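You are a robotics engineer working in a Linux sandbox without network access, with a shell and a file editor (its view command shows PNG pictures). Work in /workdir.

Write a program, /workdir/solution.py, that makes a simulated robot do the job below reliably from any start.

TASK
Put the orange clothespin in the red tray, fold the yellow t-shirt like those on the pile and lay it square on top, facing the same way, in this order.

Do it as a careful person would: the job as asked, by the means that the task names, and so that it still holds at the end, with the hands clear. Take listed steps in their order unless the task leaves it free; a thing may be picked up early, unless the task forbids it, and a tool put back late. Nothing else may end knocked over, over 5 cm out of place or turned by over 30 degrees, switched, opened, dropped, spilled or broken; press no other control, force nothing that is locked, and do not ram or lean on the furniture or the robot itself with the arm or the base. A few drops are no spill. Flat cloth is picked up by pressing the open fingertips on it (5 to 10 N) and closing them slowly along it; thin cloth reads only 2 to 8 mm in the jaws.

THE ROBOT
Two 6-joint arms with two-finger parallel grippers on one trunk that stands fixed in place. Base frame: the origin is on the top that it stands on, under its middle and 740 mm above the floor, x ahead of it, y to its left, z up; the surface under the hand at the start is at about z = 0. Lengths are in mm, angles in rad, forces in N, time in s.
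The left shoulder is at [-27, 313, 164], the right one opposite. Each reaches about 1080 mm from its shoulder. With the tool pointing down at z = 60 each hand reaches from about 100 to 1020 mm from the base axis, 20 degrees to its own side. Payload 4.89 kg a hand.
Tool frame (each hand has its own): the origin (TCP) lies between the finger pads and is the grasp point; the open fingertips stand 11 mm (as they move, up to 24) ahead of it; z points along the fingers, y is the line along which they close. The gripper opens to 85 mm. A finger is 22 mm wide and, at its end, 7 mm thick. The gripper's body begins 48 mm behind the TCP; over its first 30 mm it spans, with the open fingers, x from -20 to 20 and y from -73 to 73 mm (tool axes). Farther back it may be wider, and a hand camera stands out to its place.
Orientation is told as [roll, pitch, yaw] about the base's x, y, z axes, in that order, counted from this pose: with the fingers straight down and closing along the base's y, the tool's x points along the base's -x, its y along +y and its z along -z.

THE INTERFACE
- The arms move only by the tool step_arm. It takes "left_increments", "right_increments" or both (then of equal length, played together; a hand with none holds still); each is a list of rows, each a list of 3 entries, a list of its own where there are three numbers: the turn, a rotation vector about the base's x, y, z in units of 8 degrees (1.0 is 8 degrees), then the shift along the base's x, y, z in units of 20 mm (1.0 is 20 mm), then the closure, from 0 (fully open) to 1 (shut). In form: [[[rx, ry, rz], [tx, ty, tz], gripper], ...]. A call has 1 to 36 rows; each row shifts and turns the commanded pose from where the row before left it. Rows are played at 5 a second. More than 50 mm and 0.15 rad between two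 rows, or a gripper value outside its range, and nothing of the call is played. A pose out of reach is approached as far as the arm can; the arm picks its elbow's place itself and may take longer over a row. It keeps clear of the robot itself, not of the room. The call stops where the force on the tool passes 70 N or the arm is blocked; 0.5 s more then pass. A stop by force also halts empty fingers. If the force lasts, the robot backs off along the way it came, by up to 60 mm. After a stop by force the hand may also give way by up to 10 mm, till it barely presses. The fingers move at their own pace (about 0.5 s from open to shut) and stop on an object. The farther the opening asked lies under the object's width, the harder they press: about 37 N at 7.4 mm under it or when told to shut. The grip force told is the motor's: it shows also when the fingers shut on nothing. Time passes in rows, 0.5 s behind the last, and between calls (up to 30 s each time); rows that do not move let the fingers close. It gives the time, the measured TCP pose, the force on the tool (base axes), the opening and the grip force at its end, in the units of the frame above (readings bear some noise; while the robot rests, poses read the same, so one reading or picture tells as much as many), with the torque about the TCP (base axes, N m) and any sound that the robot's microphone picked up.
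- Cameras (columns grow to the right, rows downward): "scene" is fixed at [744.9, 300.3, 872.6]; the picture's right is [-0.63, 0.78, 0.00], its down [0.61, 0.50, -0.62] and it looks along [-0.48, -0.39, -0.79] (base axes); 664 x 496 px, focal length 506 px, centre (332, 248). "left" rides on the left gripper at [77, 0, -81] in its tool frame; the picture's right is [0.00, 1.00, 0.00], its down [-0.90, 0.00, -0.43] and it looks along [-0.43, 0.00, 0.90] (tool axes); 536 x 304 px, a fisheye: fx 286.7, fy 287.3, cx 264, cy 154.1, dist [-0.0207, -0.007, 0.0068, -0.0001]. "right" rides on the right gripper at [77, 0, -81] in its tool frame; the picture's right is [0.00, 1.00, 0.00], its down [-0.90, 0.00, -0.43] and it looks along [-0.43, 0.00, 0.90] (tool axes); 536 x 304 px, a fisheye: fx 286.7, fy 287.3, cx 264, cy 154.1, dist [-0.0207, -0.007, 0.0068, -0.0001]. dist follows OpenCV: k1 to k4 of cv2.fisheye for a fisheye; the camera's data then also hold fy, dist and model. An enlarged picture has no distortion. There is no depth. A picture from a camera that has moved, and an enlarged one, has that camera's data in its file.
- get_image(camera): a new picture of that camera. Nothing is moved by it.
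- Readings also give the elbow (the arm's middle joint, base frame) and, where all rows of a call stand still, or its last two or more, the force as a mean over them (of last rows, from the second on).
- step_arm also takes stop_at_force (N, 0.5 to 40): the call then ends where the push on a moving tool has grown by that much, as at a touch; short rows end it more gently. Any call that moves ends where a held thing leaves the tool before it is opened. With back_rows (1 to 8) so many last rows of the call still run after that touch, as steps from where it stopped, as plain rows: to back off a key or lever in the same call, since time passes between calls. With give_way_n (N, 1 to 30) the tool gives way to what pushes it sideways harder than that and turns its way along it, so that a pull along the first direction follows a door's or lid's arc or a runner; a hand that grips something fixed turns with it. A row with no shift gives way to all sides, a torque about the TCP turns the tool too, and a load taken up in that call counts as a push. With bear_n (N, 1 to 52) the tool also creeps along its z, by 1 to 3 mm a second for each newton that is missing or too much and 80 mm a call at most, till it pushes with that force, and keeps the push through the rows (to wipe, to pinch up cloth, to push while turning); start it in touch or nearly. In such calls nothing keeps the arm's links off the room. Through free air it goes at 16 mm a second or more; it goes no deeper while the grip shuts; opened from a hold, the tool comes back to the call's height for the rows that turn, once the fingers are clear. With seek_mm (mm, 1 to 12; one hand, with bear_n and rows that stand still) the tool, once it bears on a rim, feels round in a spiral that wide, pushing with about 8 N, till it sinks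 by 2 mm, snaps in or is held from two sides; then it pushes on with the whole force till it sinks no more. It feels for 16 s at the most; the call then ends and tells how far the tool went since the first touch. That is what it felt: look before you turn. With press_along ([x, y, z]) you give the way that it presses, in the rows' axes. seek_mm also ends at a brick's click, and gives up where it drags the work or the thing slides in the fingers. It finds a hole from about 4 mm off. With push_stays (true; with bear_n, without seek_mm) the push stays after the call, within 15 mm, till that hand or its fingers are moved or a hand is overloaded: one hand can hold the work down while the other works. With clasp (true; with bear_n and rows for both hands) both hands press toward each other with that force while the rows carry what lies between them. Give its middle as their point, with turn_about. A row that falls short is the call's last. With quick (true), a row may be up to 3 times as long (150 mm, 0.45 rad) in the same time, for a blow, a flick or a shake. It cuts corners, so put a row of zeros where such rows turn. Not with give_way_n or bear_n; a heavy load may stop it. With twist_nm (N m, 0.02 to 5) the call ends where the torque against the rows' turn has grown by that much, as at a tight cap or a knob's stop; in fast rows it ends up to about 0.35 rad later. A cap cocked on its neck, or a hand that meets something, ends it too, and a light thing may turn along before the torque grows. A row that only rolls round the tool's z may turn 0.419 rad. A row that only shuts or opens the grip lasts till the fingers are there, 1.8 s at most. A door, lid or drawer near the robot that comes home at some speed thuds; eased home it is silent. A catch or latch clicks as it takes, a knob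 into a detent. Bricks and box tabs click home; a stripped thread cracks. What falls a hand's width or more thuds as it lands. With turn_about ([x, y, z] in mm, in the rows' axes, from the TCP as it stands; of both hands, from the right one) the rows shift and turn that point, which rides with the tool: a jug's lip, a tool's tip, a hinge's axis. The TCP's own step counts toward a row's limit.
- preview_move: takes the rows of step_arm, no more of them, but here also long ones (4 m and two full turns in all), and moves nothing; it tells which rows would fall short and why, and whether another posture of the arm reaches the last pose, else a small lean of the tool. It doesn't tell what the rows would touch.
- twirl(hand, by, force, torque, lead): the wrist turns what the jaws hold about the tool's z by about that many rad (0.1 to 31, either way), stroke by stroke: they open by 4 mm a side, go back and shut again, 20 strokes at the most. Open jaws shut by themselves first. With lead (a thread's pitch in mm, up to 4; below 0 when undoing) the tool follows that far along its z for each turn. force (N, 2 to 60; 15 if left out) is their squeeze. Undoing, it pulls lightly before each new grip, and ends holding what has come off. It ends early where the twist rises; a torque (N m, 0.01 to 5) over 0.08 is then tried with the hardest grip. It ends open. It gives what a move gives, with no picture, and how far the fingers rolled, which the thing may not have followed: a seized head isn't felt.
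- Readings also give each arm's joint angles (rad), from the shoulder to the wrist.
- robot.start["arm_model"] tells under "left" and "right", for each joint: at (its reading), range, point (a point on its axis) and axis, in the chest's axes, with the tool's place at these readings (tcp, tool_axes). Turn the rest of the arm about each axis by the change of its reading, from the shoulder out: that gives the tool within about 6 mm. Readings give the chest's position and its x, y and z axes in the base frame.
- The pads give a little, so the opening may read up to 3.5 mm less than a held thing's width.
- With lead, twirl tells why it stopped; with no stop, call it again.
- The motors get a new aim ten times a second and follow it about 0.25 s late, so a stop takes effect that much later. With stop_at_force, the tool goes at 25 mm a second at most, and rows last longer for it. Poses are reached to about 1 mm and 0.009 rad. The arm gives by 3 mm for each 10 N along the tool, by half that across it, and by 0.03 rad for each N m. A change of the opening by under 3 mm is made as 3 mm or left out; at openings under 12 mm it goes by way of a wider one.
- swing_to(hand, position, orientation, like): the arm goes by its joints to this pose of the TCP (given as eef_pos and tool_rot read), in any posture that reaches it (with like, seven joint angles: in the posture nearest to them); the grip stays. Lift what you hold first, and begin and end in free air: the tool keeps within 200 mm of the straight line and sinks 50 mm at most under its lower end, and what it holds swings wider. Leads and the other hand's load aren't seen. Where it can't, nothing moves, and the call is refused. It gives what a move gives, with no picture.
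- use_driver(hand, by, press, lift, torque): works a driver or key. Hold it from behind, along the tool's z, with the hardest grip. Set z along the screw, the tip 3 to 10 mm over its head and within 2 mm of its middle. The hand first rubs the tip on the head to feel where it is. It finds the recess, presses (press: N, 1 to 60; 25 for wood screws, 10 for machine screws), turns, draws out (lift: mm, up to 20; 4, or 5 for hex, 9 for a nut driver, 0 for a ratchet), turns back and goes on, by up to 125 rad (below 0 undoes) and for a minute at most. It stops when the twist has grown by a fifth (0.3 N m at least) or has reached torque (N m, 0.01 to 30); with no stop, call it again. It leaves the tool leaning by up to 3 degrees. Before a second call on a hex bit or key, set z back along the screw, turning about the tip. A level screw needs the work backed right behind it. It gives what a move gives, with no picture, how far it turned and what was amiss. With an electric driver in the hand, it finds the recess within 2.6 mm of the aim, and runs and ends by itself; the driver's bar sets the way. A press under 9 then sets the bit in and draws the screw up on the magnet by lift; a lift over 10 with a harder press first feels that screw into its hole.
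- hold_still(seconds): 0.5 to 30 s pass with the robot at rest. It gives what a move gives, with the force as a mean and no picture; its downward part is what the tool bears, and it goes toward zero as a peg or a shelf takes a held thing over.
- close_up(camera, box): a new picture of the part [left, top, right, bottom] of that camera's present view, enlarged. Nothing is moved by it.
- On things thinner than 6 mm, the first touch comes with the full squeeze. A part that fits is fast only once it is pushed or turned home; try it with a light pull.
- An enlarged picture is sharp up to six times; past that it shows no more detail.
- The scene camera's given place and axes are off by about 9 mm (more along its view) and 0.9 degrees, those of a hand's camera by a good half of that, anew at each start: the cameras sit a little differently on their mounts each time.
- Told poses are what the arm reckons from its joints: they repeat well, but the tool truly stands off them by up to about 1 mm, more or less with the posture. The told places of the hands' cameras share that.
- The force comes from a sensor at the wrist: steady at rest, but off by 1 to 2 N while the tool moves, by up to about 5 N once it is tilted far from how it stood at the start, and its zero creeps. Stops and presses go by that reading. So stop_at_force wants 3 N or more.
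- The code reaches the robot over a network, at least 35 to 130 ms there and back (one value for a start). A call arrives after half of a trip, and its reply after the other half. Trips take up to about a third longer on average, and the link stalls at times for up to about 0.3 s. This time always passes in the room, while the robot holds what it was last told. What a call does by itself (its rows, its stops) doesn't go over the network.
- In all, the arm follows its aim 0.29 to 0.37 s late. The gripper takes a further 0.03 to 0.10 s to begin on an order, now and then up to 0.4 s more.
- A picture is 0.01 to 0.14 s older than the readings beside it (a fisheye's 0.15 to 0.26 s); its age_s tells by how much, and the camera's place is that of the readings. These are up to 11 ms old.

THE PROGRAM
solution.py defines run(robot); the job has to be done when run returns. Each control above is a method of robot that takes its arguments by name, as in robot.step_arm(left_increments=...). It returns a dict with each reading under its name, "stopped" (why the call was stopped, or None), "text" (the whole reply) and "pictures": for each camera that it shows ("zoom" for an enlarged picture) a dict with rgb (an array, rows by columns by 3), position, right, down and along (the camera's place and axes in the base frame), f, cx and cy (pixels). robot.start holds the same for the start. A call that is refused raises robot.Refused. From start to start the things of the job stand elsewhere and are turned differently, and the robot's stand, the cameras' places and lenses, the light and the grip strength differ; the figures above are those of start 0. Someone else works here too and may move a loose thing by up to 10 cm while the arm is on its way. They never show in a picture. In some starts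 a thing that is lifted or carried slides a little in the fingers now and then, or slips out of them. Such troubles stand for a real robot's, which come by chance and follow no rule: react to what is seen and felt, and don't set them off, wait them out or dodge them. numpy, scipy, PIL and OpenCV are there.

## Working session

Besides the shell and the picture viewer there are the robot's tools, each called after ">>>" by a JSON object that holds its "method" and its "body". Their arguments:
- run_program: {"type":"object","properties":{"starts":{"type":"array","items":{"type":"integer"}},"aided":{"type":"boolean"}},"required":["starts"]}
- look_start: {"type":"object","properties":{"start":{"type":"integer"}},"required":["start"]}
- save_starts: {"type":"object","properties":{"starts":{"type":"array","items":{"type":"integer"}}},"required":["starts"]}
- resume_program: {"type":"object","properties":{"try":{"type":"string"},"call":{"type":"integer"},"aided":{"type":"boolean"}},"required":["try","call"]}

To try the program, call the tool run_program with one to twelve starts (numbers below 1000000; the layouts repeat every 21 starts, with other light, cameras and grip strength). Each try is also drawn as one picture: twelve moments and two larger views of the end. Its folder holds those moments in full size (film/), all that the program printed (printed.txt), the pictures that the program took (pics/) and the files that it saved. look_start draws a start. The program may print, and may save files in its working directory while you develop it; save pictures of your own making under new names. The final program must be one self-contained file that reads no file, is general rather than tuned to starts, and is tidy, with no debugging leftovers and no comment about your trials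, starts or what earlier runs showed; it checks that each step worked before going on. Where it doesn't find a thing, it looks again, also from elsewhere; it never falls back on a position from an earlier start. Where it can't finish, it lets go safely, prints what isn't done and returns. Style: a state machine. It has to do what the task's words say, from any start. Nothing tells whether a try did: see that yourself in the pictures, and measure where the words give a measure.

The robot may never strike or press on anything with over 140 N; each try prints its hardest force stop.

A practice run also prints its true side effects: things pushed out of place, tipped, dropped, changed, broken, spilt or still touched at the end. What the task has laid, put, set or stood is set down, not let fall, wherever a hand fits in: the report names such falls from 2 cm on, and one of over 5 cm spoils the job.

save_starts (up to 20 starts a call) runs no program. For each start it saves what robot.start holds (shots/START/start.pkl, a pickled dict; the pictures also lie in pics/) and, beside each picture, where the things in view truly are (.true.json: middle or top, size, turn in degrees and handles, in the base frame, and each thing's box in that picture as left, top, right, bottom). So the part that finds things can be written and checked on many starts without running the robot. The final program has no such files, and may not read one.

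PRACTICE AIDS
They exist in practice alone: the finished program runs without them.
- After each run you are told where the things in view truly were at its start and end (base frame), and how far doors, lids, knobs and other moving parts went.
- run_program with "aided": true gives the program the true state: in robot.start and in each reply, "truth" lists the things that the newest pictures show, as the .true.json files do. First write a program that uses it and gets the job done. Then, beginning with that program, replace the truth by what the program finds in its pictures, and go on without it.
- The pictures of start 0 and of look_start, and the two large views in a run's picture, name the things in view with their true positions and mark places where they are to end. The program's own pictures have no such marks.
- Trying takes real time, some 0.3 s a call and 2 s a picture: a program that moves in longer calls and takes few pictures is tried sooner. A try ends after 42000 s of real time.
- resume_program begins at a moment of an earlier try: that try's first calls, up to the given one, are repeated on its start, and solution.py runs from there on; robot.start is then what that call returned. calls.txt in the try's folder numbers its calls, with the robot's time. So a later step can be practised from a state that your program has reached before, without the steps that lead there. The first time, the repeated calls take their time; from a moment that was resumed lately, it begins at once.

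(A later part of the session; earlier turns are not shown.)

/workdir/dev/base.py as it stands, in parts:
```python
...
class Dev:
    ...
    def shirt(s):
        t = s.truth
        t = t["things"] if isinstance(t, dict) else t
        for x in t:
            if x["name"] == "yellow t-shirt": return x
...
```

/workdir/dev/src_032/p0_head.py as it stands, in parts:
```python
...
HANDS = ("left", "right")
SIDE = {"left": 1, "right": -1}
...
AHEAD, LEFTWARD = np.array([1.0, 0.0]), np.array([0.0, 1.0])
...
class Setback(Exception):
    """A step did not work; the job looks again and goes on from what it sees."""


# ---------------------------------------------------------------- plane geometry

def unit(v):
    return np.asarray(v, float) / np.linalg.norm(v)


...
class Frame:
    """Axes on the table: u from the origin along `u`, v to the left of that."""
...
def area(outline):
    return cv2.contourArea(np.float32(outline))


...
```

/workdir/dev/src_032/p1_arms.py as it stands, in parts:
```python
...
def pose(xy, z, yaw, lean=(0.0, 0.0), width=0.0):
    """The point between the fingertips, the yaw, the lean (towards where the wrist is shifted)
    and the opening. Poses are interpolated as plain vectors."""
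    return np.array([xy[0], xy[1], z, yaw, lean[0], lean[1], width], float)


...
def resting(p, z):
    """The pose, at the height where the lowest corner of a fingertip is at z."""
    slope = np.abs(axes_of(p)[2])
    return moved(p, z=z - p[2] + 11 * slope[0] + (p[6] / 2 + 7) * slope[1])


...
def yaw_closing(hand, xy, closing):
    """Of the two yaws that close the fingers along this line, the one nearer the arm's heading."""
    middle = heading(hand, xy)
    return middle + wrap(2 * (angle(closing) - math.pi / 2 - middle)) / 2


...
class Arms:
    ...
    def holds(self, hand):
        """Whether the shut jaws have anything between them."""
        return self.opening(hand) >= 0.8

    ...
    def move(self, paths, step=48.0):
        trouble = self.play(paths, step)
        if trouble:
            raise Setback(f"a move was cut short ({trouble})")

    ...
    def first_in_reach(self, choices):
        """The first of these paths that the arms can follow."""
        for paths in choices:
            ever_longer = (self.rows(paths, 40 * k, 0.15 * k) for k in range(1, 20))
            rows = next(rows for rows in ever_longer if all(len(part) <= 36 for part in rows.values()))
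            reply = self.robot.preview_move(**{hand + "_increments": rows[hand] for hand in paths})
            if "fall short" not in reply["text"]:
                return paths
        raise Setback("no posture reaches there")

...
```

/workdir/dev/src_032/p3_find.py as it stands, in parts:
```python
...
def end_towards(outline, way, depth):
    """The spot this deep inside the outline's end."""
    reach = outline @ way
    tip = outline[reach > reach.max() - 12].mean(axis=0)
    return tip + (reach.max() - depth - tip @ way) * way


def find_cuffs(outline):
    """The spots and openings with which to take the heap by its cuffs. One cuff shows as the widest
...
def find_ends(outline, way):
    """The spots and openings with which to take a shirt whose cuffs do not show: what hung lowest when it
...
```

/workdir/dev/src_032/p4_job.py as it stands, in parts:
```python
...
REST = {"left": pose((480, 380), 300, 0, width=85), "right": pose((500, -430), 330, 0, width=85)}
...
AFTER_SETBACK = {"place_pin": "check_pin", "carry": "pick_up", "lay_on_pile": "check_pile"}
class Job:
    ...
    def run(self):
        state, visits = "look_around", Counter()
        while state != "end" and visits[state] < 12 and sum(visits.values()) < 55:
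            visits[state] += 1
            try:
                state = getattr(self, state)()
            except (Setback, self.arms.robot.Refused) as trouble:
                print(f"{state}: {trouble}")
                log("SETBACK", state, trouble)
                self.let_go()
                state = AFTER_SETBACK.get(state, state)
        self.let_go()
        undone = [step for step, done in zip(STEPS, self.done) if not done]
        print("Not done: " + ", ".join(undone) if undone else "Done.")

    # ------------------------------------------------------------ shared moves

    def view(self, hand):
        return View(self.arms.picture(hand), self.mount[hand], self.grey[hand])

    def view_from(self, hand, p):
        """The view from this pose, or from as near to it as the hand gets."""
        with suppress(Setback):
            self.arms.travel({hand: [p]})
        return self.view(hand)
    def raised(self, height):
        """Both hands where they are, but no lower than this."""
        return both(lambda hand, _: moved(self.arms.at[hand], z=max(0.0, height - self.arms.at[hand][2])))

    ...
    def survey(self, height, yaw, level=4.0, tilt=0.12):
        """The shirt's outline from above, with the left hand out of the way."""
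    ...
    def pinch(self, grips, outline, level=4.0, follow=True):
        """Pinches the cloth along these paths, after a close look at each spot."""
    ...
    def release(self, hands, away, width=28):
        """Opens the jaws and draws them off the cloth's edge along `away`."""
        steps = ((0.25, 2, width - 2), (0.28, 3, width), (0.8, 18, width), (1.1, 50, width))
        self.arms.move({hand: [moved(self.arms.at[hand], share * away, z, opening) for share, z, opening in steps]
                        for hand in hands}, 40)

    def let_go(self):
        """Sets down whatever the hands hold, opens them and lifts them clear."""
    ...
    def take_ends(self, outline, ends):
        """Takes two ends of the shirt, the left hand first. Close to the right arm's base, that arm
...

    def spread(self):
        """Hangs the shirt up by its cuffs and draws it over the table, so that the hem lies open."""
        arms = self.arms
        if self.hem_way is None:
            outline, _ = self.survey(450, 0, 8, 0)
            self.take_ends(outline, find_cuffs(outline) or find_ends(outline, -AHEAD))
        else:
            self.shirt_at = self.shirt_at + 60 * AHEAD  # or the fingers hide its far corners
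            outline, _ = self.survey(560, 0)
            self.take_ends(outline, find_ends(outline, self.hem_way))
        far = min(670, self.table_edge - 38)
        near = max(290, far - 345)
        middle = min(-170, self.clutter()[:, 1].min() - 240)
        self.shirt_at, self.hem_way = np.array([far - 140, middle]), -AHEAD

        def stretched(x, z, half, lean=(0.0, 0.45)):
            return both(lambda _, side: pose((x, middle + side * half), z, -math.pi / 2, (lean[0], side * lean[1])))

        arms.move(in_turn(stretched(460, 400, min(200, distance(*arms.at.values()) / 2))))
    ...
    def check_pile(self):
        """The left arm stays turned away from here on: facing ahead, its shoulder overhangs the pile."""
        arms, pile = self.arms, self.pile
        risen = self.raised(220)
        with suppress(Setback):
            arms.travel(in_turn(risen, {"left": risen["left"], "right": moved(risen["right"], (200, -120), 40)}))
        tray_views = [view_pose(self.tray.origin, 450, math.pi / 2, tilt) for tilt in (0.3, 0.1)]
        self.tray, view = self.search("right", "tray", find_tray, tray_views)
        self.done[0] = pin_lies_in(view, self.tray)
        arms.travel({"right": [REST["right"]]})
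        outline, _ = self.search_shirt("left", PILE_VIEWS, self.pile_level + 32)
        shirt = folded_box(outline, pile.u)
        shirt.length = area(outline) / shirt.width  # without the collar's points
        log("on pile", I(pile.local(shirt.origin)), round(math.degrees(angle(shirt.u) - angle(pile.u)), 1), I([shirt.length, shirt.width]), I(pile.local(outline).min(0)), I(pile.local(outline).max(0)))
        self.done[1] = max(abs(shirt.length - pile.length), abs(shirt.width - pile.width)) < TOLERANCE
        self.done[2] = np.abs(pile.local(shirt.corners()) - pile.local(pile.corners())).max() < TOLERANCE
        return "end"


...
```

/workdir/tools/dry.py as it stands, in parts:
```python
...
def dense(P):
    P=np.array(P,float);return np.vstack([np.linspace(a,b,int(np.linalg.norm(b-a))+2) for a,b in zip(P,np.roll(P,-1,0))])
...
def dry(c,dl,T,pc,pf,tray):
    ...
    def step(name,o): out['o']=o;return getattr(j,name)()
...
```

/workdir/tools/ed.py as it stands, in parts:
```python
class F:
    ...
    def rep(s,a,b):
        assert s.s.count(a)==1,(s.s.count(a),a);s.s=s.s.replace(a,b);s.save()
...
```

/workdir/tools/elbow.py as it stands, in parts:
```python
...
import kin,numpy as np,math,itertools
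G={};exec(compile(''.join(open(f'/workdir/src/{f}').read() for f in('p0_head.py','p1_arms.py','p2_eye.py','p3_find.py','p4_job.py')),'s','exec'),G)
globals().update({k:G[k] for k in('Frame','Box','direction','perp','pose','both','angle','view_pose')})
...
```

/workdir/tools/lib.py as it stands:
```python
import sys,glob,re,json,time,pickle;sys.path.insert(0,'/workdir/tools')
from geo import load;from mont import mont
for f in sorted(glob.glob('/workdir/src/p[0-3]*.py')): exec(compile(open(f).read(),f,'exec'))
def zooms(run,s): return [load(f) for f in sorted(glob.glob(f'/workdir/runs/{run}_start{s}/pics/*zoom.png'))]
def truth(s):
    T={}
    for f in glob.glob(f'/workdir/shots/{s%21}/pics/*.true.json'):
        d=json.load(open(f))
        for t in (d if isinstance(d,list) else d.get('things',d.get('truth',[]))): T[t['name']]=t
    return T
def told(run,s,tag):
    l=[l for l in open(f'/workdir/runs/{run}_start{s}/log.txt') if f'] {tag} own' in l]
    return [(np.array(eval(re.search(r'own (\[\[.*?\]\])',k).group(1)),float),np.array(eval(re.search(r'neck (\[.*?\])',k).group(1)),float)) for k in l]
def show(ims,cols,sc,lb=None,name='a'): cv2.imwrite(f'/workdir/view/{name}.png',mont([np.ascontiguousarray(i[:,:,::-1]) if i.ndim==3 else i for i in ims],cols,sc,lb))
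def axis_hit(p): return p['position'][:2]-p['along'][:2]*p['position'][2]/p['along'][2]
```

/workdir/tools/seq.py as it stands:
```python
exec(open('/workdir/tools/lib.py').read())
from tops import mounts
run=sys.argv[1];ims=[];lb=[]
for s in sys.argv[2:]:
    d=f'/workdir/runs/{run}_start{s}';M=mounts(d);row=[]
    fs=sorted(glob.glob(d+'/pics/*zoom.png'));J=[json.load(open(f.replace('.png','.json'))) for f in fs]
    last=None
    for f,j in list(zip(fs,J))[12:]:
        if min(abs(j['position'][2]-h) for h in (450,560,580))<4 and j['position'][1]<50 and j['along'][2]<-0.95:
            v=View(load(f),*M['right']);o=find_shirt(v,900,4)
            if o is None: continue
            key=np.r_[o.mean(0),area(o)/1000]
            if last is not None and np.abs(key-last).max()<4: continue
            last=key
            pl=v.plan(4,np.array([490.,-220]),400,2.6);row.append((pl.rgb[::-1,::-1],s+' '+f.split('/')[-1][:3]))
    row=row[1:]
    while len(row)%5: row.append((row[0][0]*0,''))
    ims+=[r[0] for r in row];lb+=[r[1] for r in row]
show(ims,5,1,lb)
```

```bash
cd /workdir
cat tools/tops.py; echo ------; cat runs/032_start297/log.txt | cut -c1-260 | tail -40; echo -----; cat runs/032_start304/log.txt | cut -c1-330 | tail -70
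```

```text
exec(open('/workdir/tools/lib.py').read())
def mounts(d):
    L=open(d+'/log.txt').read();o={}
    for h in HANDS:
        m=re.findall(rf'mount {h} (\[.*?\]) \d+ \[(.*?)\]',L)[-1];o[h]=(np.array(eval(m[0])),np.array(m[1].split(),float))
    return o
if __name__=='__main__':
  ims=[];lb=[]
  for d in sorted(sum([glob.glob(f'/workdir/runs/{r}_start*') for r in sys.argv[1:]],[])):
    L=open(d+'/log.txt').read()
    if 'on pile' not in L: continue
    m=re.search(r'pile (\S+) (\[.*?\]) (\S+) (\[.*?\])',L);pile=Box(np.array(eval(m.group(2)),float),direction(math.radians(float(m.group(3)))),229,189)
    p=load([f for f in sorted(glob.glob(d+'/pics/*zoom.png')) if json.load(open(f[:-3]+'json'))['position'][2]<560 or abs(json.load(open(f[:-3]+'json'))['position'][0]-745)>400 and 0][-1]);v=View(p,*mounts(d)['left']);pl=v.plan(62,pile.origin,160,1.0)
    im=pl.rgb.copy();c=((pile.corners()-pl.grid[0,0])[:,::-1]).round().astype(np.int32);cv2.polylines(im,[c],True,(255,0,255),1)
    ims.append(im[::-1,::-1]);lb.append(d.split('/')[-1].replace('_start',' '));print(lb[-1],re.findall(r'] (package .*|on pile.*)',L)[-2:])
  show(ims,4,1,lb)
------
[708] hold [('right', 2.8, 25.0, [0, 1, 6])]
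[915] hold [('left', 2.3, 24.4, [1, -2, 0]), ('right', 2.8, 25.1, [1, 0, 0])]
[1109] LAG 77.8 stopped in row 28 (right hand): the force on the tool changed by as much as was asked; the commanded pose now lies on the row's line, as far along as the tool got {'left': ([0.0, -78.0, -1.0], [460, 130, 400]), 'right': ([0.0, 78.0, -1.0], [460
[1109] hold [('left', 2.3, 25.0, [0, -5, 0]), ('right', 2.8, 24.8, [0, 4, 0])]
[1109] half 202.16836723268617
[1231] hold [('left', 2.3, 24.6, [0, -2, 1]), ('right', 2.8, 24.7, [0, 1, 0])]
[1279] STATE lay_flat 108
[1295] drift [('left', [404, -2], array([2., 4.]), 0.99), ('right', [398, -288], array([-1.,  1.]), 0.98)]
[1360] hold [('left', 3.2, 7.5, [-2, 0, 8]), ('right', 3.2, 10.0, [-1, 0, 6])]
[1456] firmed ['left', 'right']
[1456] hold [('left', 2.3, 24.4, [0, -1, 7]), ('right', 2.8, 24.4, [1, 1, 8])]
[1456] place [330, -280] 52 hem [[400, 10], [393, -300]]
[1576] hold [('left', 2.3, 24.9, [0, 0, -1]), ('right', 2.8, 24.2, [0, 0, 0])]
[1681] FAULT lay_flat left 0.0
[1681] LAG 241.8 the held thing left the tool {'left': ([142.0, 196.0, 1.0], [150, -272, 465]), 'right': ([-42.0, 109.0, -0.0], [381, -453, 465])} []
[1681] SETBACK lay_flat a move was cut short (the held thing left the tool)
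[2065] LAG 23.5 stopped in row 31 (right hand): the force on the tool changed by as much as was asked; the commanded pose now lies on the row's line, as far along as the tool got {'right': ([1.0, -1.0, 23.0], [339, -344, 10])} []
[2281] STATE lay_flat 147
[2287] STATE spread 152
[2306] SETBACK spread no posture reaches there
[2307] STATE spread 161
[2326] SETBACK spread no posture reaches there
[2327] STATE spread 169
[2345] SETBACK spread no posture reaches there
[2346] STATE spread 177
[2364] SETBACK spread no posture reaches there
[2365] STATE spread 185
[2383] SETBACK spread no posture reaches there
[2384] STATE spread 193
[2405] SETBACK spread no posture reaches there
[2406] STATE spread 201
[2424] SETBACK spread no posture reaches there
[2425] STATE spread 209
[2445] SETBACK spread no posture reaches there
[2445] STATE spread 218
[2464] SETBACK spread no posture reaches there
[2465] STATE spread 226
[2484] SETBACK spread no posture reaches there
[2485] STATE spread 234
[2504] SETBACK spread no posture reaches there
-----
[2796] LAG 47.0 stopped in row 21 (left hand): the force on the tool changed by as much as was asked; the commanded pose now lies on the row's line, as far along as the tool got {'left': ([0.0, -47.0, -1.0], [460, 130, 400]), 'right': ([-0.0, 47.0, -0.0], [460, -470, 400])} []
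[2796] hold [('left', 4.7, 36.7, [0, -3, 0]), ('right', 2.7, 29.3, [1, 4, 0])]
[2796] half 233.0400263530105
[2936] hold [('left', 4.3, 36.5, [0, -1, 1]), ('right', 2.7, 29.6, [0, 1, 1])]
[2996] STATE lay_flat 175
[3002] STATE spread 179
[3008] cuffs [[683, 63], [413, -297]] choice 0
[3015] drift [('left', [683, 63], array([4., 3.]), 0.94)]
[3127] LAG 5.8 None {'left': ([0.0, -2.0, 6.0], [683, 63, -2])} []
[3127] hold [('left', 3.9, 37.2, [0, -2, 11])]
[3215] drift [('right', [413, -297], array([ 1., 16.]), 0.99)]
[3489] LAG 5.3 stopped in row 11 (right hand): the force on the tool passed its limit at 73 N (the readings are from after the stop); the commanded pose is now the measured one {'right': ([1.0, 1.0, 5.0], [413, -297, -2])} []
[3489] SETBACK spread a move was cut short (stopped in row 11 (right hand): the force on the tool passed its limit at 73 N (the readings are from after the stop); the commanded pose is now the measured one)
[3573] STATE spread 213
[3580] cuffs [[692, 67], [417, -283]] choice 0
[3587] drift [('left', [692, 67], array([3., 2.]), 0.92)]
[3649] LAG 5.8 None {'left': ([0.0, -1.0, 6.0], [692, 67, -2])} []
[3649] hold [('left', 4.3, 36.8, [-2, 0, 11])]
[3718] drift [('right', [417, -283], array([ 1., 17.]), 0.97)]
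[3965] hold [('right', 2.7, 4.3, [1, 1, 4])]
[4038] firmed ['right']
[4038] hold [('right', 2.3, 37.1, [2, 3, 11])]
[4161] hold [('left', 3.9, 36.8, [0, -1, 0]), ('right', 2.0, 36.5, [0, 1, 0])]
[4229] LAG 63.8 stopped in row 10 (left hand): the force on the tool changed by as much as was asked; the commanded pose now lies on the row's line, as far along as the tool got {'left': ([-1.0, -62.0, 0.0], [460, 130, 400]), 'right': ([-0.0, 64.0, -0.0], [460, -470, 400])} []
[4229] hold [('left', 3.9, 36.8, [-1, -3, 0]), ('right', 2.0, 36.8, [0, 3, 0])]
[4229] half 216.88194004961082
[4355] hold [('left', 3.9, 36.5, [0, 0, 2]), ('right', 2.0, 36.9, [-1, 0, 1])]
[4400] STATE lay_flat 252
[4413] drift [('left', [399, -8], array([-1.,  0.]), 0.99), ('right', [379, -291], array([-3.,  0.]), 0.99)]
[4484] hold [('left', 2.3, 36.9, [0, 0, 4]), ('right', 2.7, 36.3, [0, 0, 3])]
[4485] place [330, -280] 52 hem [[396, 4], [374, -303]]
[4600] hold [('left', 2.3, 37.1, [0, -1, -1]), ('right', 2.7, 37.0, [1, 1, 0])]
[4871] STATE check_flat 275
[4878] flat [326, -278] 51 427
[4878] STATE fold_side 280
[4884] side 1 [425, 79] 160
[4890] drift [('left', [467, 132], array([-1.,  4.]), 0.99), ('right', [210, -51], array([2., 4.]), 0.97)]
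[4956] hold [('left', 2.7, 37.3, [-1, 2, 8]), ('right', 3.9, 6.8, [-2, 1, 9])]
[5009] firmed ['right']
[5009] hold [('right', 3.1, 36.4, [-2, 0, 12])]
[5067] folded [2.7, 3.1]
[5084] STATE fold_side 297
[5089] side 1 [436, -5] -4
[5089] side -1 [424, 78] 160
[5094] drift [('left', [694, -55], array([-1.,  2.]), 0.99), ('right', [566, -341], array([-1.,  1.]), 0.97)]
[5132] hold [('left', 2.7, 36.5, [0, -1, 6]), ('right', 3.5, 5.7, [3, -1, 9])]
[5172] firmed ['right']
[5172] hold [('right', 2.7, 36.8, [1, 1, 8])]
[5221] folded [2.7, 2.7]
[5243] STATE fold_side 314
[5254] side 1 [438, -13] 1
[5254] side -1 [439, -2] -5
[5254] STATE fold_in_half 318
[5259] strip [224, -1] [442, 155] 0.94
[5264] drift [('left', [564, 89], array([0., 1.]), 0.96), ('right', [647, 27], array([-1.,  1.]), 0.96)]
[5304] LAG 5.3 None {'left': ([1.0, 1.0, 3.0], [554, 79, 1]), 'right': ([2.0, 2.0, 5.0], [636, 16, 1])} []
[5304] hold [('left', 6.2, 4.4, [1, 2, 8]), ('right', 2.0, 26.1, [2, 2, 9])]
[5374] firmed ['left']
[5374] hold [('left', 2.7, 30.6, [0, 0, 8])]
[5455] halved [2.7, 2.0]
[5486] STATE pick_up 336
[5507] edge 787.987545523245 pile 41.0 [104, 202] 2.5 [219, 179]
[5518] package [212, 158] 0.94
[5524] drift [('left', [410, -79], array([-2.,  3.]), 0.99), ('right', [496, -153], array([-1., -4.]), 0.97)]
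[5608] hold [('left', 7.4, 25.1, [1, 1, 7]), ('right', 8.2, 24.6, [3, 4, 11])]
[5682] hold [('left', 7.0, 24.0, [1, 0, -1]), ('right', 7.0, 21.0, [0, 1, 0])]
[5685] leans [array([-0.45, -0.3 ]), array([ 0.25, -0.  ])]
[5900] placed [7.0, 7.0]
[5989] patted [[14, 260, 65], [19, 140, 65]] [[1, 1, 2], [0, 1, 2]]
[6027] on pile [3, 1] -1.1 [193, 172] [-106, -92] [112, 91]
```

```bash
cd /workdir && rm -f view/a.png; python3 tools/tops.py 032; for d in runs/032_start*; do echo $d $(grep -h "edge " $d/log.txt | sed 's/.*pile//' | tr '\n' '|') $(grep -h "strip" $d/log.txt| tr '\n' '|'); done
```

```text
032 294 ['package [217, 171] 0.93', 'on pile [5, 0] -1.0 [202, 184] [-107, -98] [116, 95]']
032 295 ['package [220, 173] 0.94', 'on pile [2, -3] -2.2 [204, 191] [-112, -104] [116, 94]']
032 298 ['package [223, 164] 0.93', 'on pile [1, 0] -2.6 [202, 186] [-114, -104] [115, 94]']
032 300 ['package [220, 169] 0.91', 'on pile [1, 4] 3.9 [205, 188] [-111, -91] [116, 107]']
032 302 ['package [215, 161] 0.94', 'on pile [0, 1] -0.9 [195, 176] [-108, -94] [107, 93]']
032 303 ['package [220, 158] 0.94', 'on pile [0, -8] -2.9 [206, 166] [-114, -97] [115, 77]']
032 304 ['package [212, 158] 0.94', 'on pile [3, 1] -1.1 [193, 172] [-106, -92] [112, 91]']
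032 305 ['package [224, 169] 0.92', 'on pile [-3, 2] 1.7 [203, 181] [-115, -92] [111, 100]']
032 309 ['package [220, 171] 0.92', 'on pile [-9, 0] 2.3 [198, 176] [-117, -89] [102, 92]']
032 310 ['package [225, 156] 0.92', 'on pile [-7, 1] 3.6 [197, 165] [-114, -84] [104, 90]']
032 313 ['package [221, 162] 0.92', 'on pile [3, -3] -2.1 [204, 174] [-111, -97] [115, 87]']
runs/032_start294 39.0 [101, 203] 2.4 [217, 179]| 39.0 [102, 203] 2.3 [217, 179]| [10067] strip [226, 2] [449, 167] 0.93|
runs/032_start295 45.0 [99, 196] 2.3 [217, 179]| 45.0 [99, 196] 1.8 [218, 179]| [5243] strip [225, 5] [436, 168] 0.95|
runs/032_start297 47.0 [101, 203] 1.2 [216, 178]|
runs/032_start298 43.0 [4, 204] 1.2 [216, 178]| 39.0 [2, 204] 1.2 [218, 180]| [2152] strip [224, -1] [445, 162] 0.94|
runs/032_start300 41.0 [-6, 190] 10.5 [218, 180]| 43.0 [-6, 190] 10.7 [217, 179]| [2408] strip [222, -5] [441, 165] 0.94|
runs/032_start302 43.0 [102, 202] 1.2 [216, 178]| 41.0 [102, 202] 1.2 [218, 179]| [4613] strip [225, 2] [439, 157] 0.95|
runs/032_start303 41.0 [99, 181] 0.0 [218, 178]| 39.0 [99, 181] -0.0 [219, 178]| [4072] strip [225, 2] [441, 152] 0.95|
runs/032_start304 45.0 [103, 204] 1.2 [215, 178]| 41.0 [104, 202] 2.5 [219, 179]| [5259] strip [224, -1] [442, 155] 0.94|
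runs/032_start305 39.0 [101, 194] 0.6 [217, 179]| 39.0 [100, 193] 1.2 [217, 179]| [3562] strip [225, 1] [451, 164] 0.93|
runs/032_start309 45.0 [53, 229] 0.6 [217, 181]| 47.0 [54, 229] 1.2 [216, 179]| [2119] strip [225, -6] [445, 165] 0.94|
runs/032_start310 45.0 [100, 199] -2.0 [217, 178]| 47.0 [100, 199] -1.8 [217, 178]| [9058] strip [226, -1] [444, 158] 0.92|
runs/032_start313 41.0 [86, 214] -6.0 [218, 180]| 41.0 [87, 213] -6.0 [218, 180]| [2046] strip [225, -1] [449, 155] 0.94|
```

View /workdir/view/a.png

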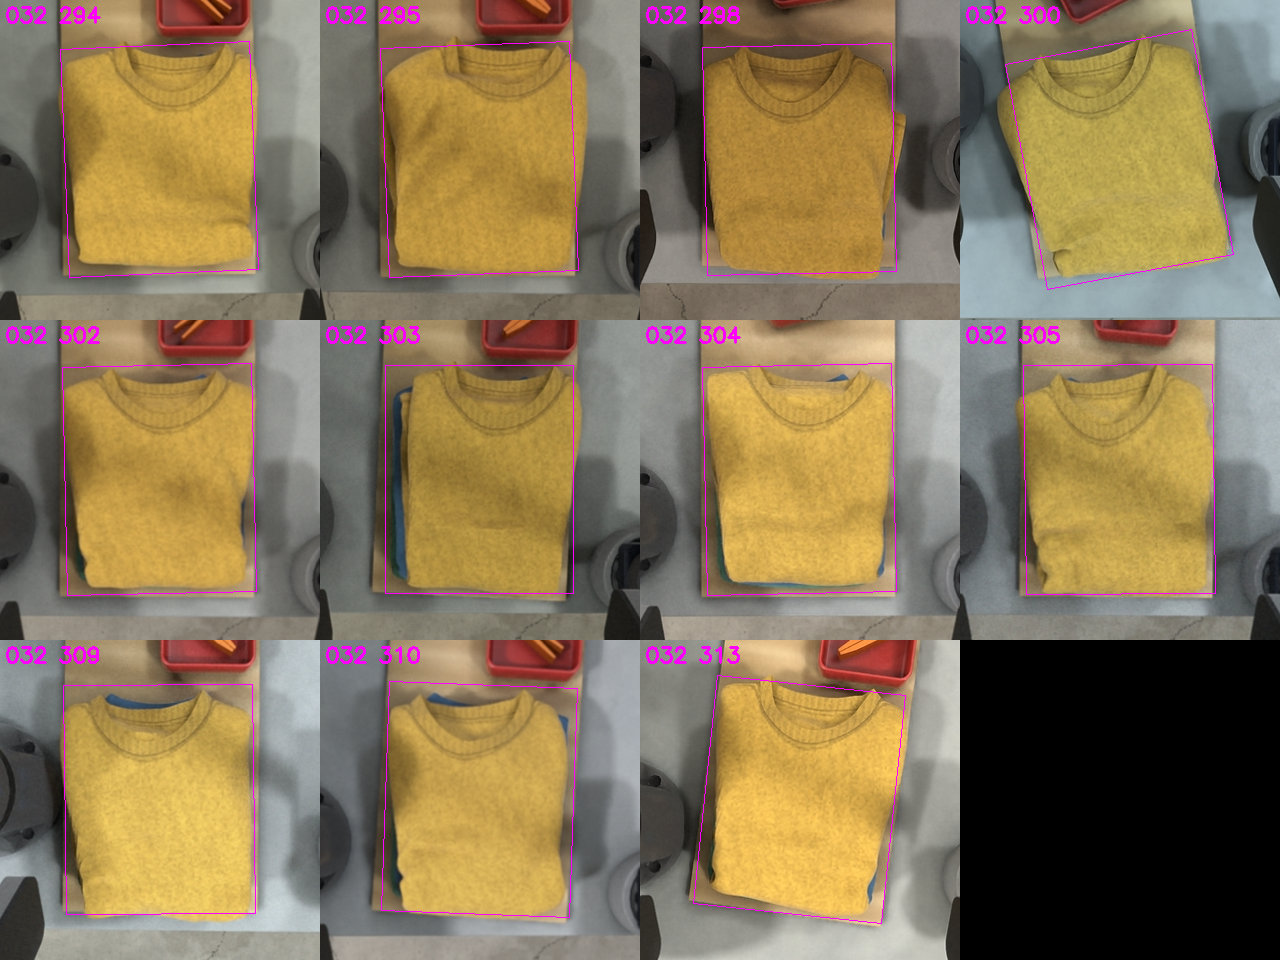

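```bash
cd /workdir && rm -f view/a.png; python3 tools/seq.py 032 297 304 295 302; grep -n "73 N" -B3 -A3 runs/032_start304/calls.txt | cut -c1-400; cat tools/lib.py; cat tools/dry.py | head -80
```

```text
import sys,glob,re,json,time,pickle;sys.path.insert(0,'/workdir/tools')
from geo import load;from mont import mont
for f in sorted(glob.glob('/workdir/src/p[0-3]*.py')): exec(compile(open(f).read(),f,'exec'))
def zooms(run,s): return [load(f) for f in sorted(glob.glob(f'/workdir/runs/{run}_start{s}/pics/*zoom.png'))]
def truth(s):
    T={}
    for f in glob.glob(f'/workdir/shots/{s%21}/pics/*.true.json'):
        d=json.load(open(f))
        for t in (d if isinstance(d,list) else d.get('things',d.get('truth',[]))): T[t['name']]=t
    return T
def told(run,s,tag):
    l=[l for l in open(f'/workdir/runs/{run}_start{s}/log.txt') if f'] {tag} own' in l]
    return [(np.array(eval(re.search(r'own (\[\[.*?\]\])',k).group(1)),float),np.array(eval(re.search(r'neck (\[.*?\])',k).group(1)),float)) for k in l]
def show(ims,cols,sc,lb=None,name='a'): cv2.imwrite(f'/workdir/view/{name}.png',mont([np.ascontiguousarray(i[:,:,::-1]) if i.ndim==3 else i for i in ims],cols,sc,lb))
def axis_hit(p): return p['position'][:2]-p['along'][:2]*p['position'][2]/p['along'][2]
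"""dry run of the cloth part with ideal outlines: prints the tightest clearances per move"""
import sys,os;sys.path.insert(0,'/workdir/tools')
import kin,numpy as np,math,pickle
src=open('/workdir/solution.py').read();G={};exec(compile(src,'sol','exec'),G);os.chdir('/tmp')
globals().update({k:G[k] for k in('Frame','Box','direction','perp','AHEAD','pose','Job','Arms','Setback')})
TH=int(os.environ.get('TH',12))
def dense(P):
    P=np.array(P,float);return np.vstack([np.linspace(a,b,int(np.linalg.norm(b-a))+2) for a,b in zip(P,np.roll(P,-1,0))])
def tight(s,paths):
    worst={};a=dict(s.at)
    for k in range(len(next(iter(paths.values())))):
        b={**a,**{h:v[k] for h,v in paths.items()}}
        for t in (.25,.5,.75,1):
            ps={h:a[h]+(b[h]-a[h])*t for h in a};o,K=kin.clear(ps)
            if 'IK' in o: worst['IK']=(-99,o['IK'],[kin.I(ps[h][:3]) for h in o['IK']]);continue
            for h in ps: o[h[0]+'j6']=(round(175-abs(math.degrees(ps[h][3]-K[h]['hd']))),);o[h[0]+'D']=(816-o[h[0]+'D'],)
            for kk,vv in o.items():
                if 'hd' not in kk and vv[0]<TH and (kk not in worst or vv[0]<worst[kk][0]): worst[kk]=vv+(k,)
        a=b
    return worst
def dry(c,dl,T,pc,pf,tray):
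    class R: start=pickle.load(open('/workdir/shots/0/start.pkl','rb')); Refused=KeyError
    j=Job(R);a=j.arms;a.at={'left':G['view_pose']((300,180),420),'right':G['REST']['right']}
    j.table_edge=T;j.pile=Box(np.array(pc,float),direction(pf),217,179);j.pile_level=42;j.tray=Box(np.array(tray,float),AHEAD,100,90)
    j.board=np.array([j.pile.at(u,v) for u,v in((-130,110),(243,110),(243,-110),(-130,-110))]);j.shirt_at=np.array(c,float)
    def where():
        fr=sys._getframe(2);o=[]
        while fr.f_code.co_name!='dry':
            if fr.f_code.co_name not in('move','travel','<genexpr>'): o.append(f'{fr.f_code.co_name}:{fr.f_lineno}')
            fr=fr.f_back
        return o
    def play(s,paths,step,turn=0.145,**kw):
        if kw.get('stop_at_force') and len(paths)==2 and step==5: paths={h:[v[0]+np.array([0,-50 if h=='left' else 50,0,0,0,0,0])] for h,v in paths.items()};s.readings['stopped']=None
        s.rows(paths,step,turn);w=tight(s,paths)
        if w: print('  ',where(),w)
        s.at={**s.at,**{h:v[-1] for h,v in paths.items()}}
    def first(s,choices):
        best=None
        for p in choices:
            m=min([v[0]-(22 if k=='arms' else 0) for k,v in tight(s,p).items()]+[12])
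            if m>=0: return p
            if best is None or m>best[0]: best=(m,p)
        print('   NONE',where(),best[0]);return best[1]
    Arms.play=play;Arms.first_in_reach=first;Arms.measured0=getattr(Arms,'measured0',Arms.measured);Arms.measured=lambda s,h,w:s.at[h] if hasattr(s,'at') else Arms.measured0(s,h,w)
    Arms.opening=lambda s,h:4;Arms.squeeze=lambda s,h:25;Job.view=lambda s,h:None;G['drift']=lambda *a:(np.zeros(2),1);G['lies_face_up']=lambda *a:False
    G['log']=lambda *x: print('    ',*x) if x[0] in('place','leans','cuffs') else None
    H=Frame(np.array(c,float),direction(math.radians(dl)));G['find_cuffs']=lambda o:[(H.at(-42,97),38),(H.at(-33,-98),62)]
    half=[(0,50),(12,56),(55,200),(95,235),(165,195),(168,160),(437,160)];fold=[(0,50),(20,89),(437,76)]
    def shape(l,r,f): return dense([f.at(u,v) for u,v in l]+[f.at(u,-v) for u,v in r[::-1]])
    out={};G["find_pile"]=lambda *a:j.pile;G["level_of"]=lambda *a:42;G["find_tray"]=lambda *a:j.tray;G["pin_lies_in"]=lambda *a:True
    G['find_shirt']=lambda *a:out['o']
    def step(name,o): out['o']=o;return getattr(j,name)()
    step('spread',dense([H.at(u,v) for u,v in((100,100),(100,-100),(-100,-100),(-100,100))]))
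    f=Frame(j.shirt_at+(140,0),-AHEAD);step('lay_flat',shape([(0,230),(60,160),(275,160)],[(0,230),(60,160),(275,160)],f))
    f=Frame(j.shirt_at-215*j.hem_way,j.hem_way)
    assert step('check_flat',shape(half,half,f))=='fold_side'
    step('fold_side',shape(half,half,f));step('fold_side',shape(fold,half,f));assert step('fold_side',shape(fold,fold,f))=='fold_in_half'
    step('fold_in_half',shape(fold,fold,f));pk=[(0,50),(20,90),(225,80)];assert step('pick_up',shape(pk,pk,f))=='carry';j.carry();j.lay_on_pile();step('check_pile',shape(pk,pk,Frame(j.pile.at(112),-j.pile.u)))
if __name__=='__main__':
    C={0:((425,-478),0,787,(103,203),.02,(288,155)),20:((448,-484),44,787,(100,224),-.02,(328,223)),19:((458,-550),12,787,(84,217),-.07,(263,141)),4:((334,-436),14,688,(3,205),.03,(218,191)),6:((284,-415),24,638,(-5,191),.175,(198,221)),15:((437,-390),14,738,(54,226),.02,(238,181)),7:((398,-485),5,738,(54,199),.1,(241,166))}
    for s in map(int,sys.argv[1:]): print(s);dry(*C[s])
```

View /workdir/view/a.png

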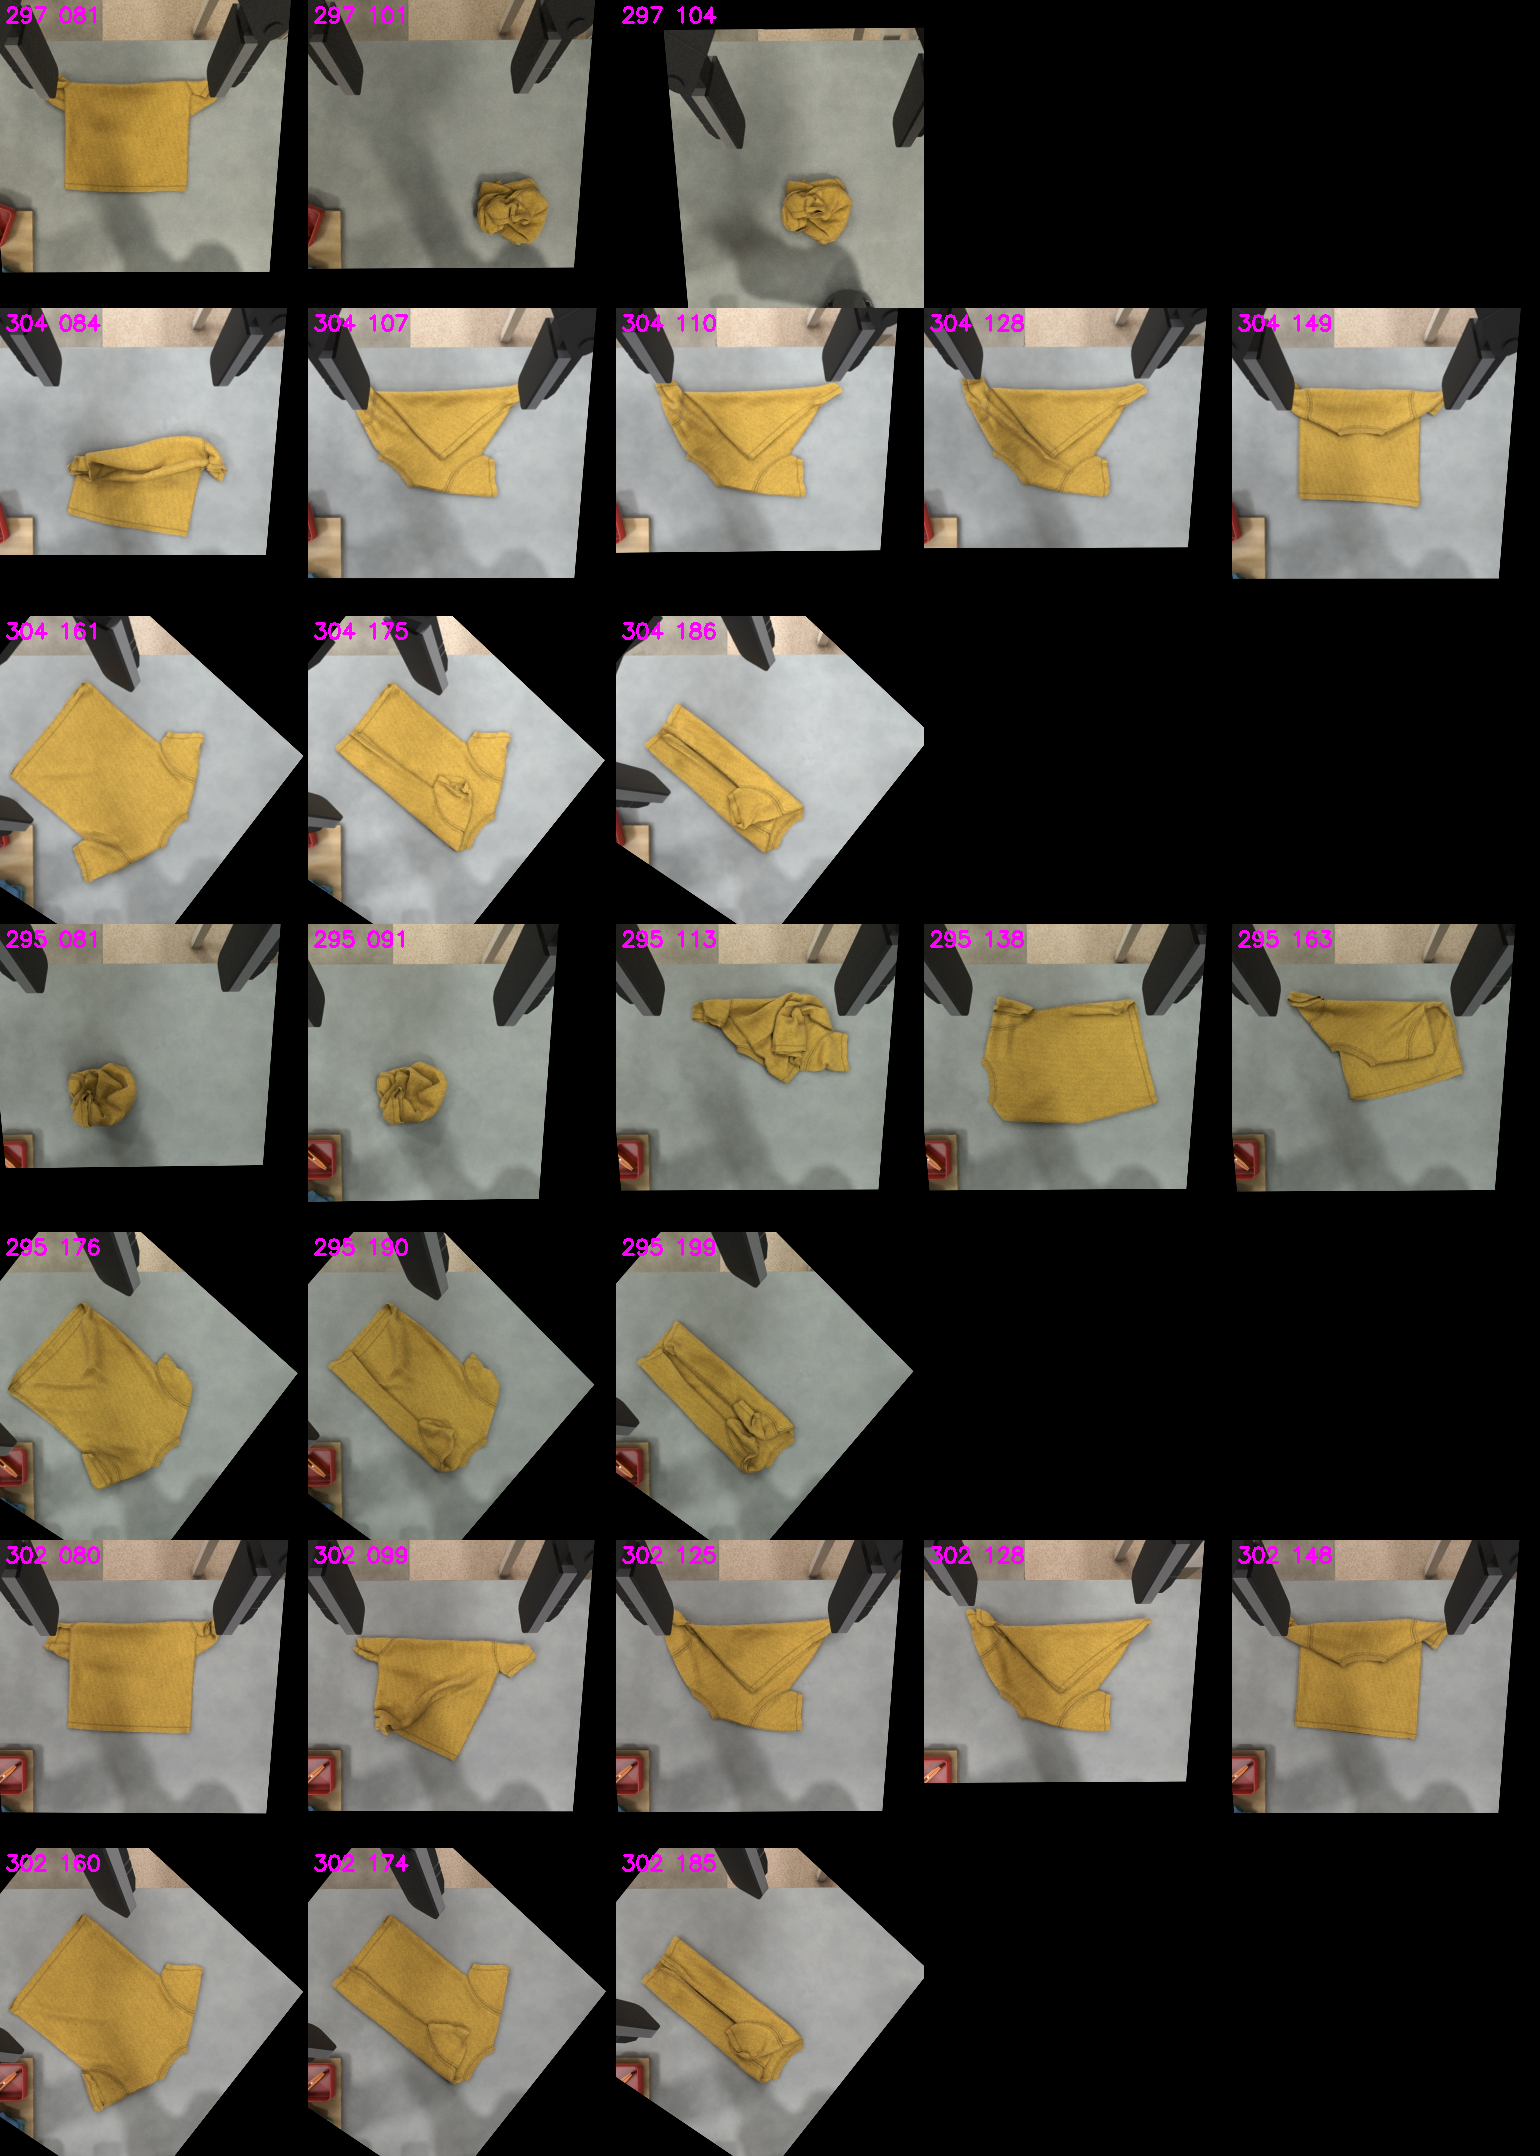

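```bash
cd /workdir && cat tools/ed.py && python3 - <<'P'
exec(open('/workdir/tools/ed.py').read())
F('p0_head.py').rep('''goes on from what it sees."""
''','''goes on from what it sees."""


class OutOfReach(Setback):
    """No posture of the arms fits the step."""
''')
F('p1_arms.py').rep('raise Setback("no posture reaches there")','raise OutOfReach("no posture reaches there")')
f=F('p4_job.py')
f.rep('''                self.let_go()
                state = AFTER_SETBACK.get(state, state)
''','''                state = self.recover(state)
''')
f=F('p4_job.py')
f.rep('''    # ------------------------------------------------------------ shared moves
''','''    def recover(self, state):
        """Frees the hands after a setback in this state, and names the state to go on with."""
        arms = self.arms
        aloft = [hand for hand in HANDS if arms.at[hand][6] < 5 and arms.holds(hand) and arms.at[hand][2] > 200]
        if state in ("spread", "lay_flat") and len(aloft) == 1:
            state = "spread"
            with suppress(Setback, arms.robot.Refused):
                self.trail(aloft[0])
        self.let_go()
        return AFTER_SETBACK.get(state, state)

    # ------------------------------------------------------------ shared moves
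''')
f=F('p4_job.py')
f.rep('''    def spread(self):
''','''    def trail(self, hand):
        """Draws the shirt out on the table with the one hand that holds it, so that its ends lie far apart."""
        arms, side = self.arms, SIDE[hand]
        start = np.array([380.0, -170 - side * 70])
        end = np.array([min(600.0, self.table_edge - 60), -210 + side * 190])
        self.shirt_at, self.hem_way = (start + end) / 2, unit(start - end)
        arms.move({free: [self.raised(300)[free], REST[free]] for free in HANDS if free != hand})
        arms.move({hand: [self.raised(200)[hand]] + [pose(spot, z, -math.pi / 2, (0, side * 0.45))
                                                     for spot, z in ((start, 400), (end, 22))]})
        self.release([hand], -20 * self.hem_way, 38)

    def draw_out(self):
        """Takes the far end of a shirt that lies too cramped for two hands, and trails it into the open."""
        outline, _ = self.survey(450, 0, 8, 0)
        spot = end_towards(outline, AHEAD, 16)
        path = [resting(pose(spot, 0, yaw_closing("right", spot, AHEAD), width=w), -1.5) for w in np.linspace(50, 0, 5)]
        self.pinch({"right": path}, outline, 12, follow=False)
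        self.trail("right")
        return "spread"

    def spread(self):
''')
f=F('p4_job.py')
f.rep('''            self.take_ends(outline, find_cuffs(outline) or find_ends(outline, -AHEAD))
''','''            ends = find_cuffs(outline) or find_ends(outline, -AHEAD)
''')
f=F('p4_job.py')
f.rep('''            self.take_ends(outline, find_ends(outline, self.hem_way))
''','''            ends = find_ends(outline, self.hem_way)
        try:
            self.take_ends(outline, ends)
        except OutOfReach:
            print("spread: the ends of the t-shirt are out of reach")
            return "draw_out"
''')
f=F('p4_job.py')
f.rep('''shirt.length = area(outline) / shirt.width  # without the collar's points''','''shirt.length = (shirt.length + area(outline) / shirt.width) / 2  # between the collar's points and its hollow''')
P
tools/build.sh; cat > /tmp/dry2.py <<'P'
import sys;sys.argv=['x']
src=open('/workdir/tools/dry.py').read().replace("    step('spread',dense(","""    for hand in ('left','right'):
        for at in ({'left':pose((460,30),400,-1.57,(0,.45)),'right':pose((460,-370),400,-1.57,(0,-.45))},{'left':pose((150,-272),465,-.66,(.3,.39)),'right':pose((381,-453),465,-.66,(.3,.39))},{'left':pose((330,-15),465,-1.57,(.2,0)),'right':pose((330,-315),465,-1.57,(.2,0))},{'left':pose((350,-20),250,-.66,(.2,.25)),'right':pose((590,-200),250,-.66,(.2,.25))}):
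            keep=a.at;a.at=dict(at);print(' trail',hand);j.trail(hand);a.at=keep
    j.hem_way=None;j.shirt_at=np.array(c,float);print(' draw_out');step('draw_out',dense([H.at(u,v) for u,v in((80,80),(80,-80),(-80,-80),(-80,80))]))
    for hand,side in (('left',1),('right',-1)):
        j.trail(hand);f=Frame(j.shirt_at,j.hem_way);print(' after',hand);step('spread',dense([f.at(u,v) for u,v in((200,0),(100,70),(-200,10),(-200,-10),(100,-70))]))
    return
    step('spread',dense(""",1).replace("if __name__=='__main__':","if 1:").replace("map(int,sys.argv[1:])","(0,6)")
exec(src)
P
TH=15 python3 /tmp/dry2.py
```

```text
class F:
    def __init__(s,p): s.p='/workdir/src/'+p;s.s=open(s.p).read()
    def rep(s,a,b):
        assert s.s.count(a)==1,(s.s.count(a),a);s.s=s.s.replace(a,b);s.save()
    def between(s,a,b,new):
        i=s.s.index(a);j=s.s.index(b,i);s.s=s.s[:i]+new+s.s[j:];s.save()
    def save(s): open(s.p,'w').write(s.s)
0
 trail left
 trail left
 trail left
 trail left
 trail right
 trail right
 trail right
 trail right
 draw_out
 after left
     cuffs [[621, 0], [360, -260]] choice 0
 after right
     cuffs [[381, -102], [599, -399]] choice 0
6
 trail left
 trail left
 trail left
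 trail left
 trail right
 trail right
 trail right
 trail right
 draw_out
 after left
     cuffs [[602, 7], [356, -267]] choice 0
 after right
     cuffs [[378, -96], [580, -404]] choice 0
```

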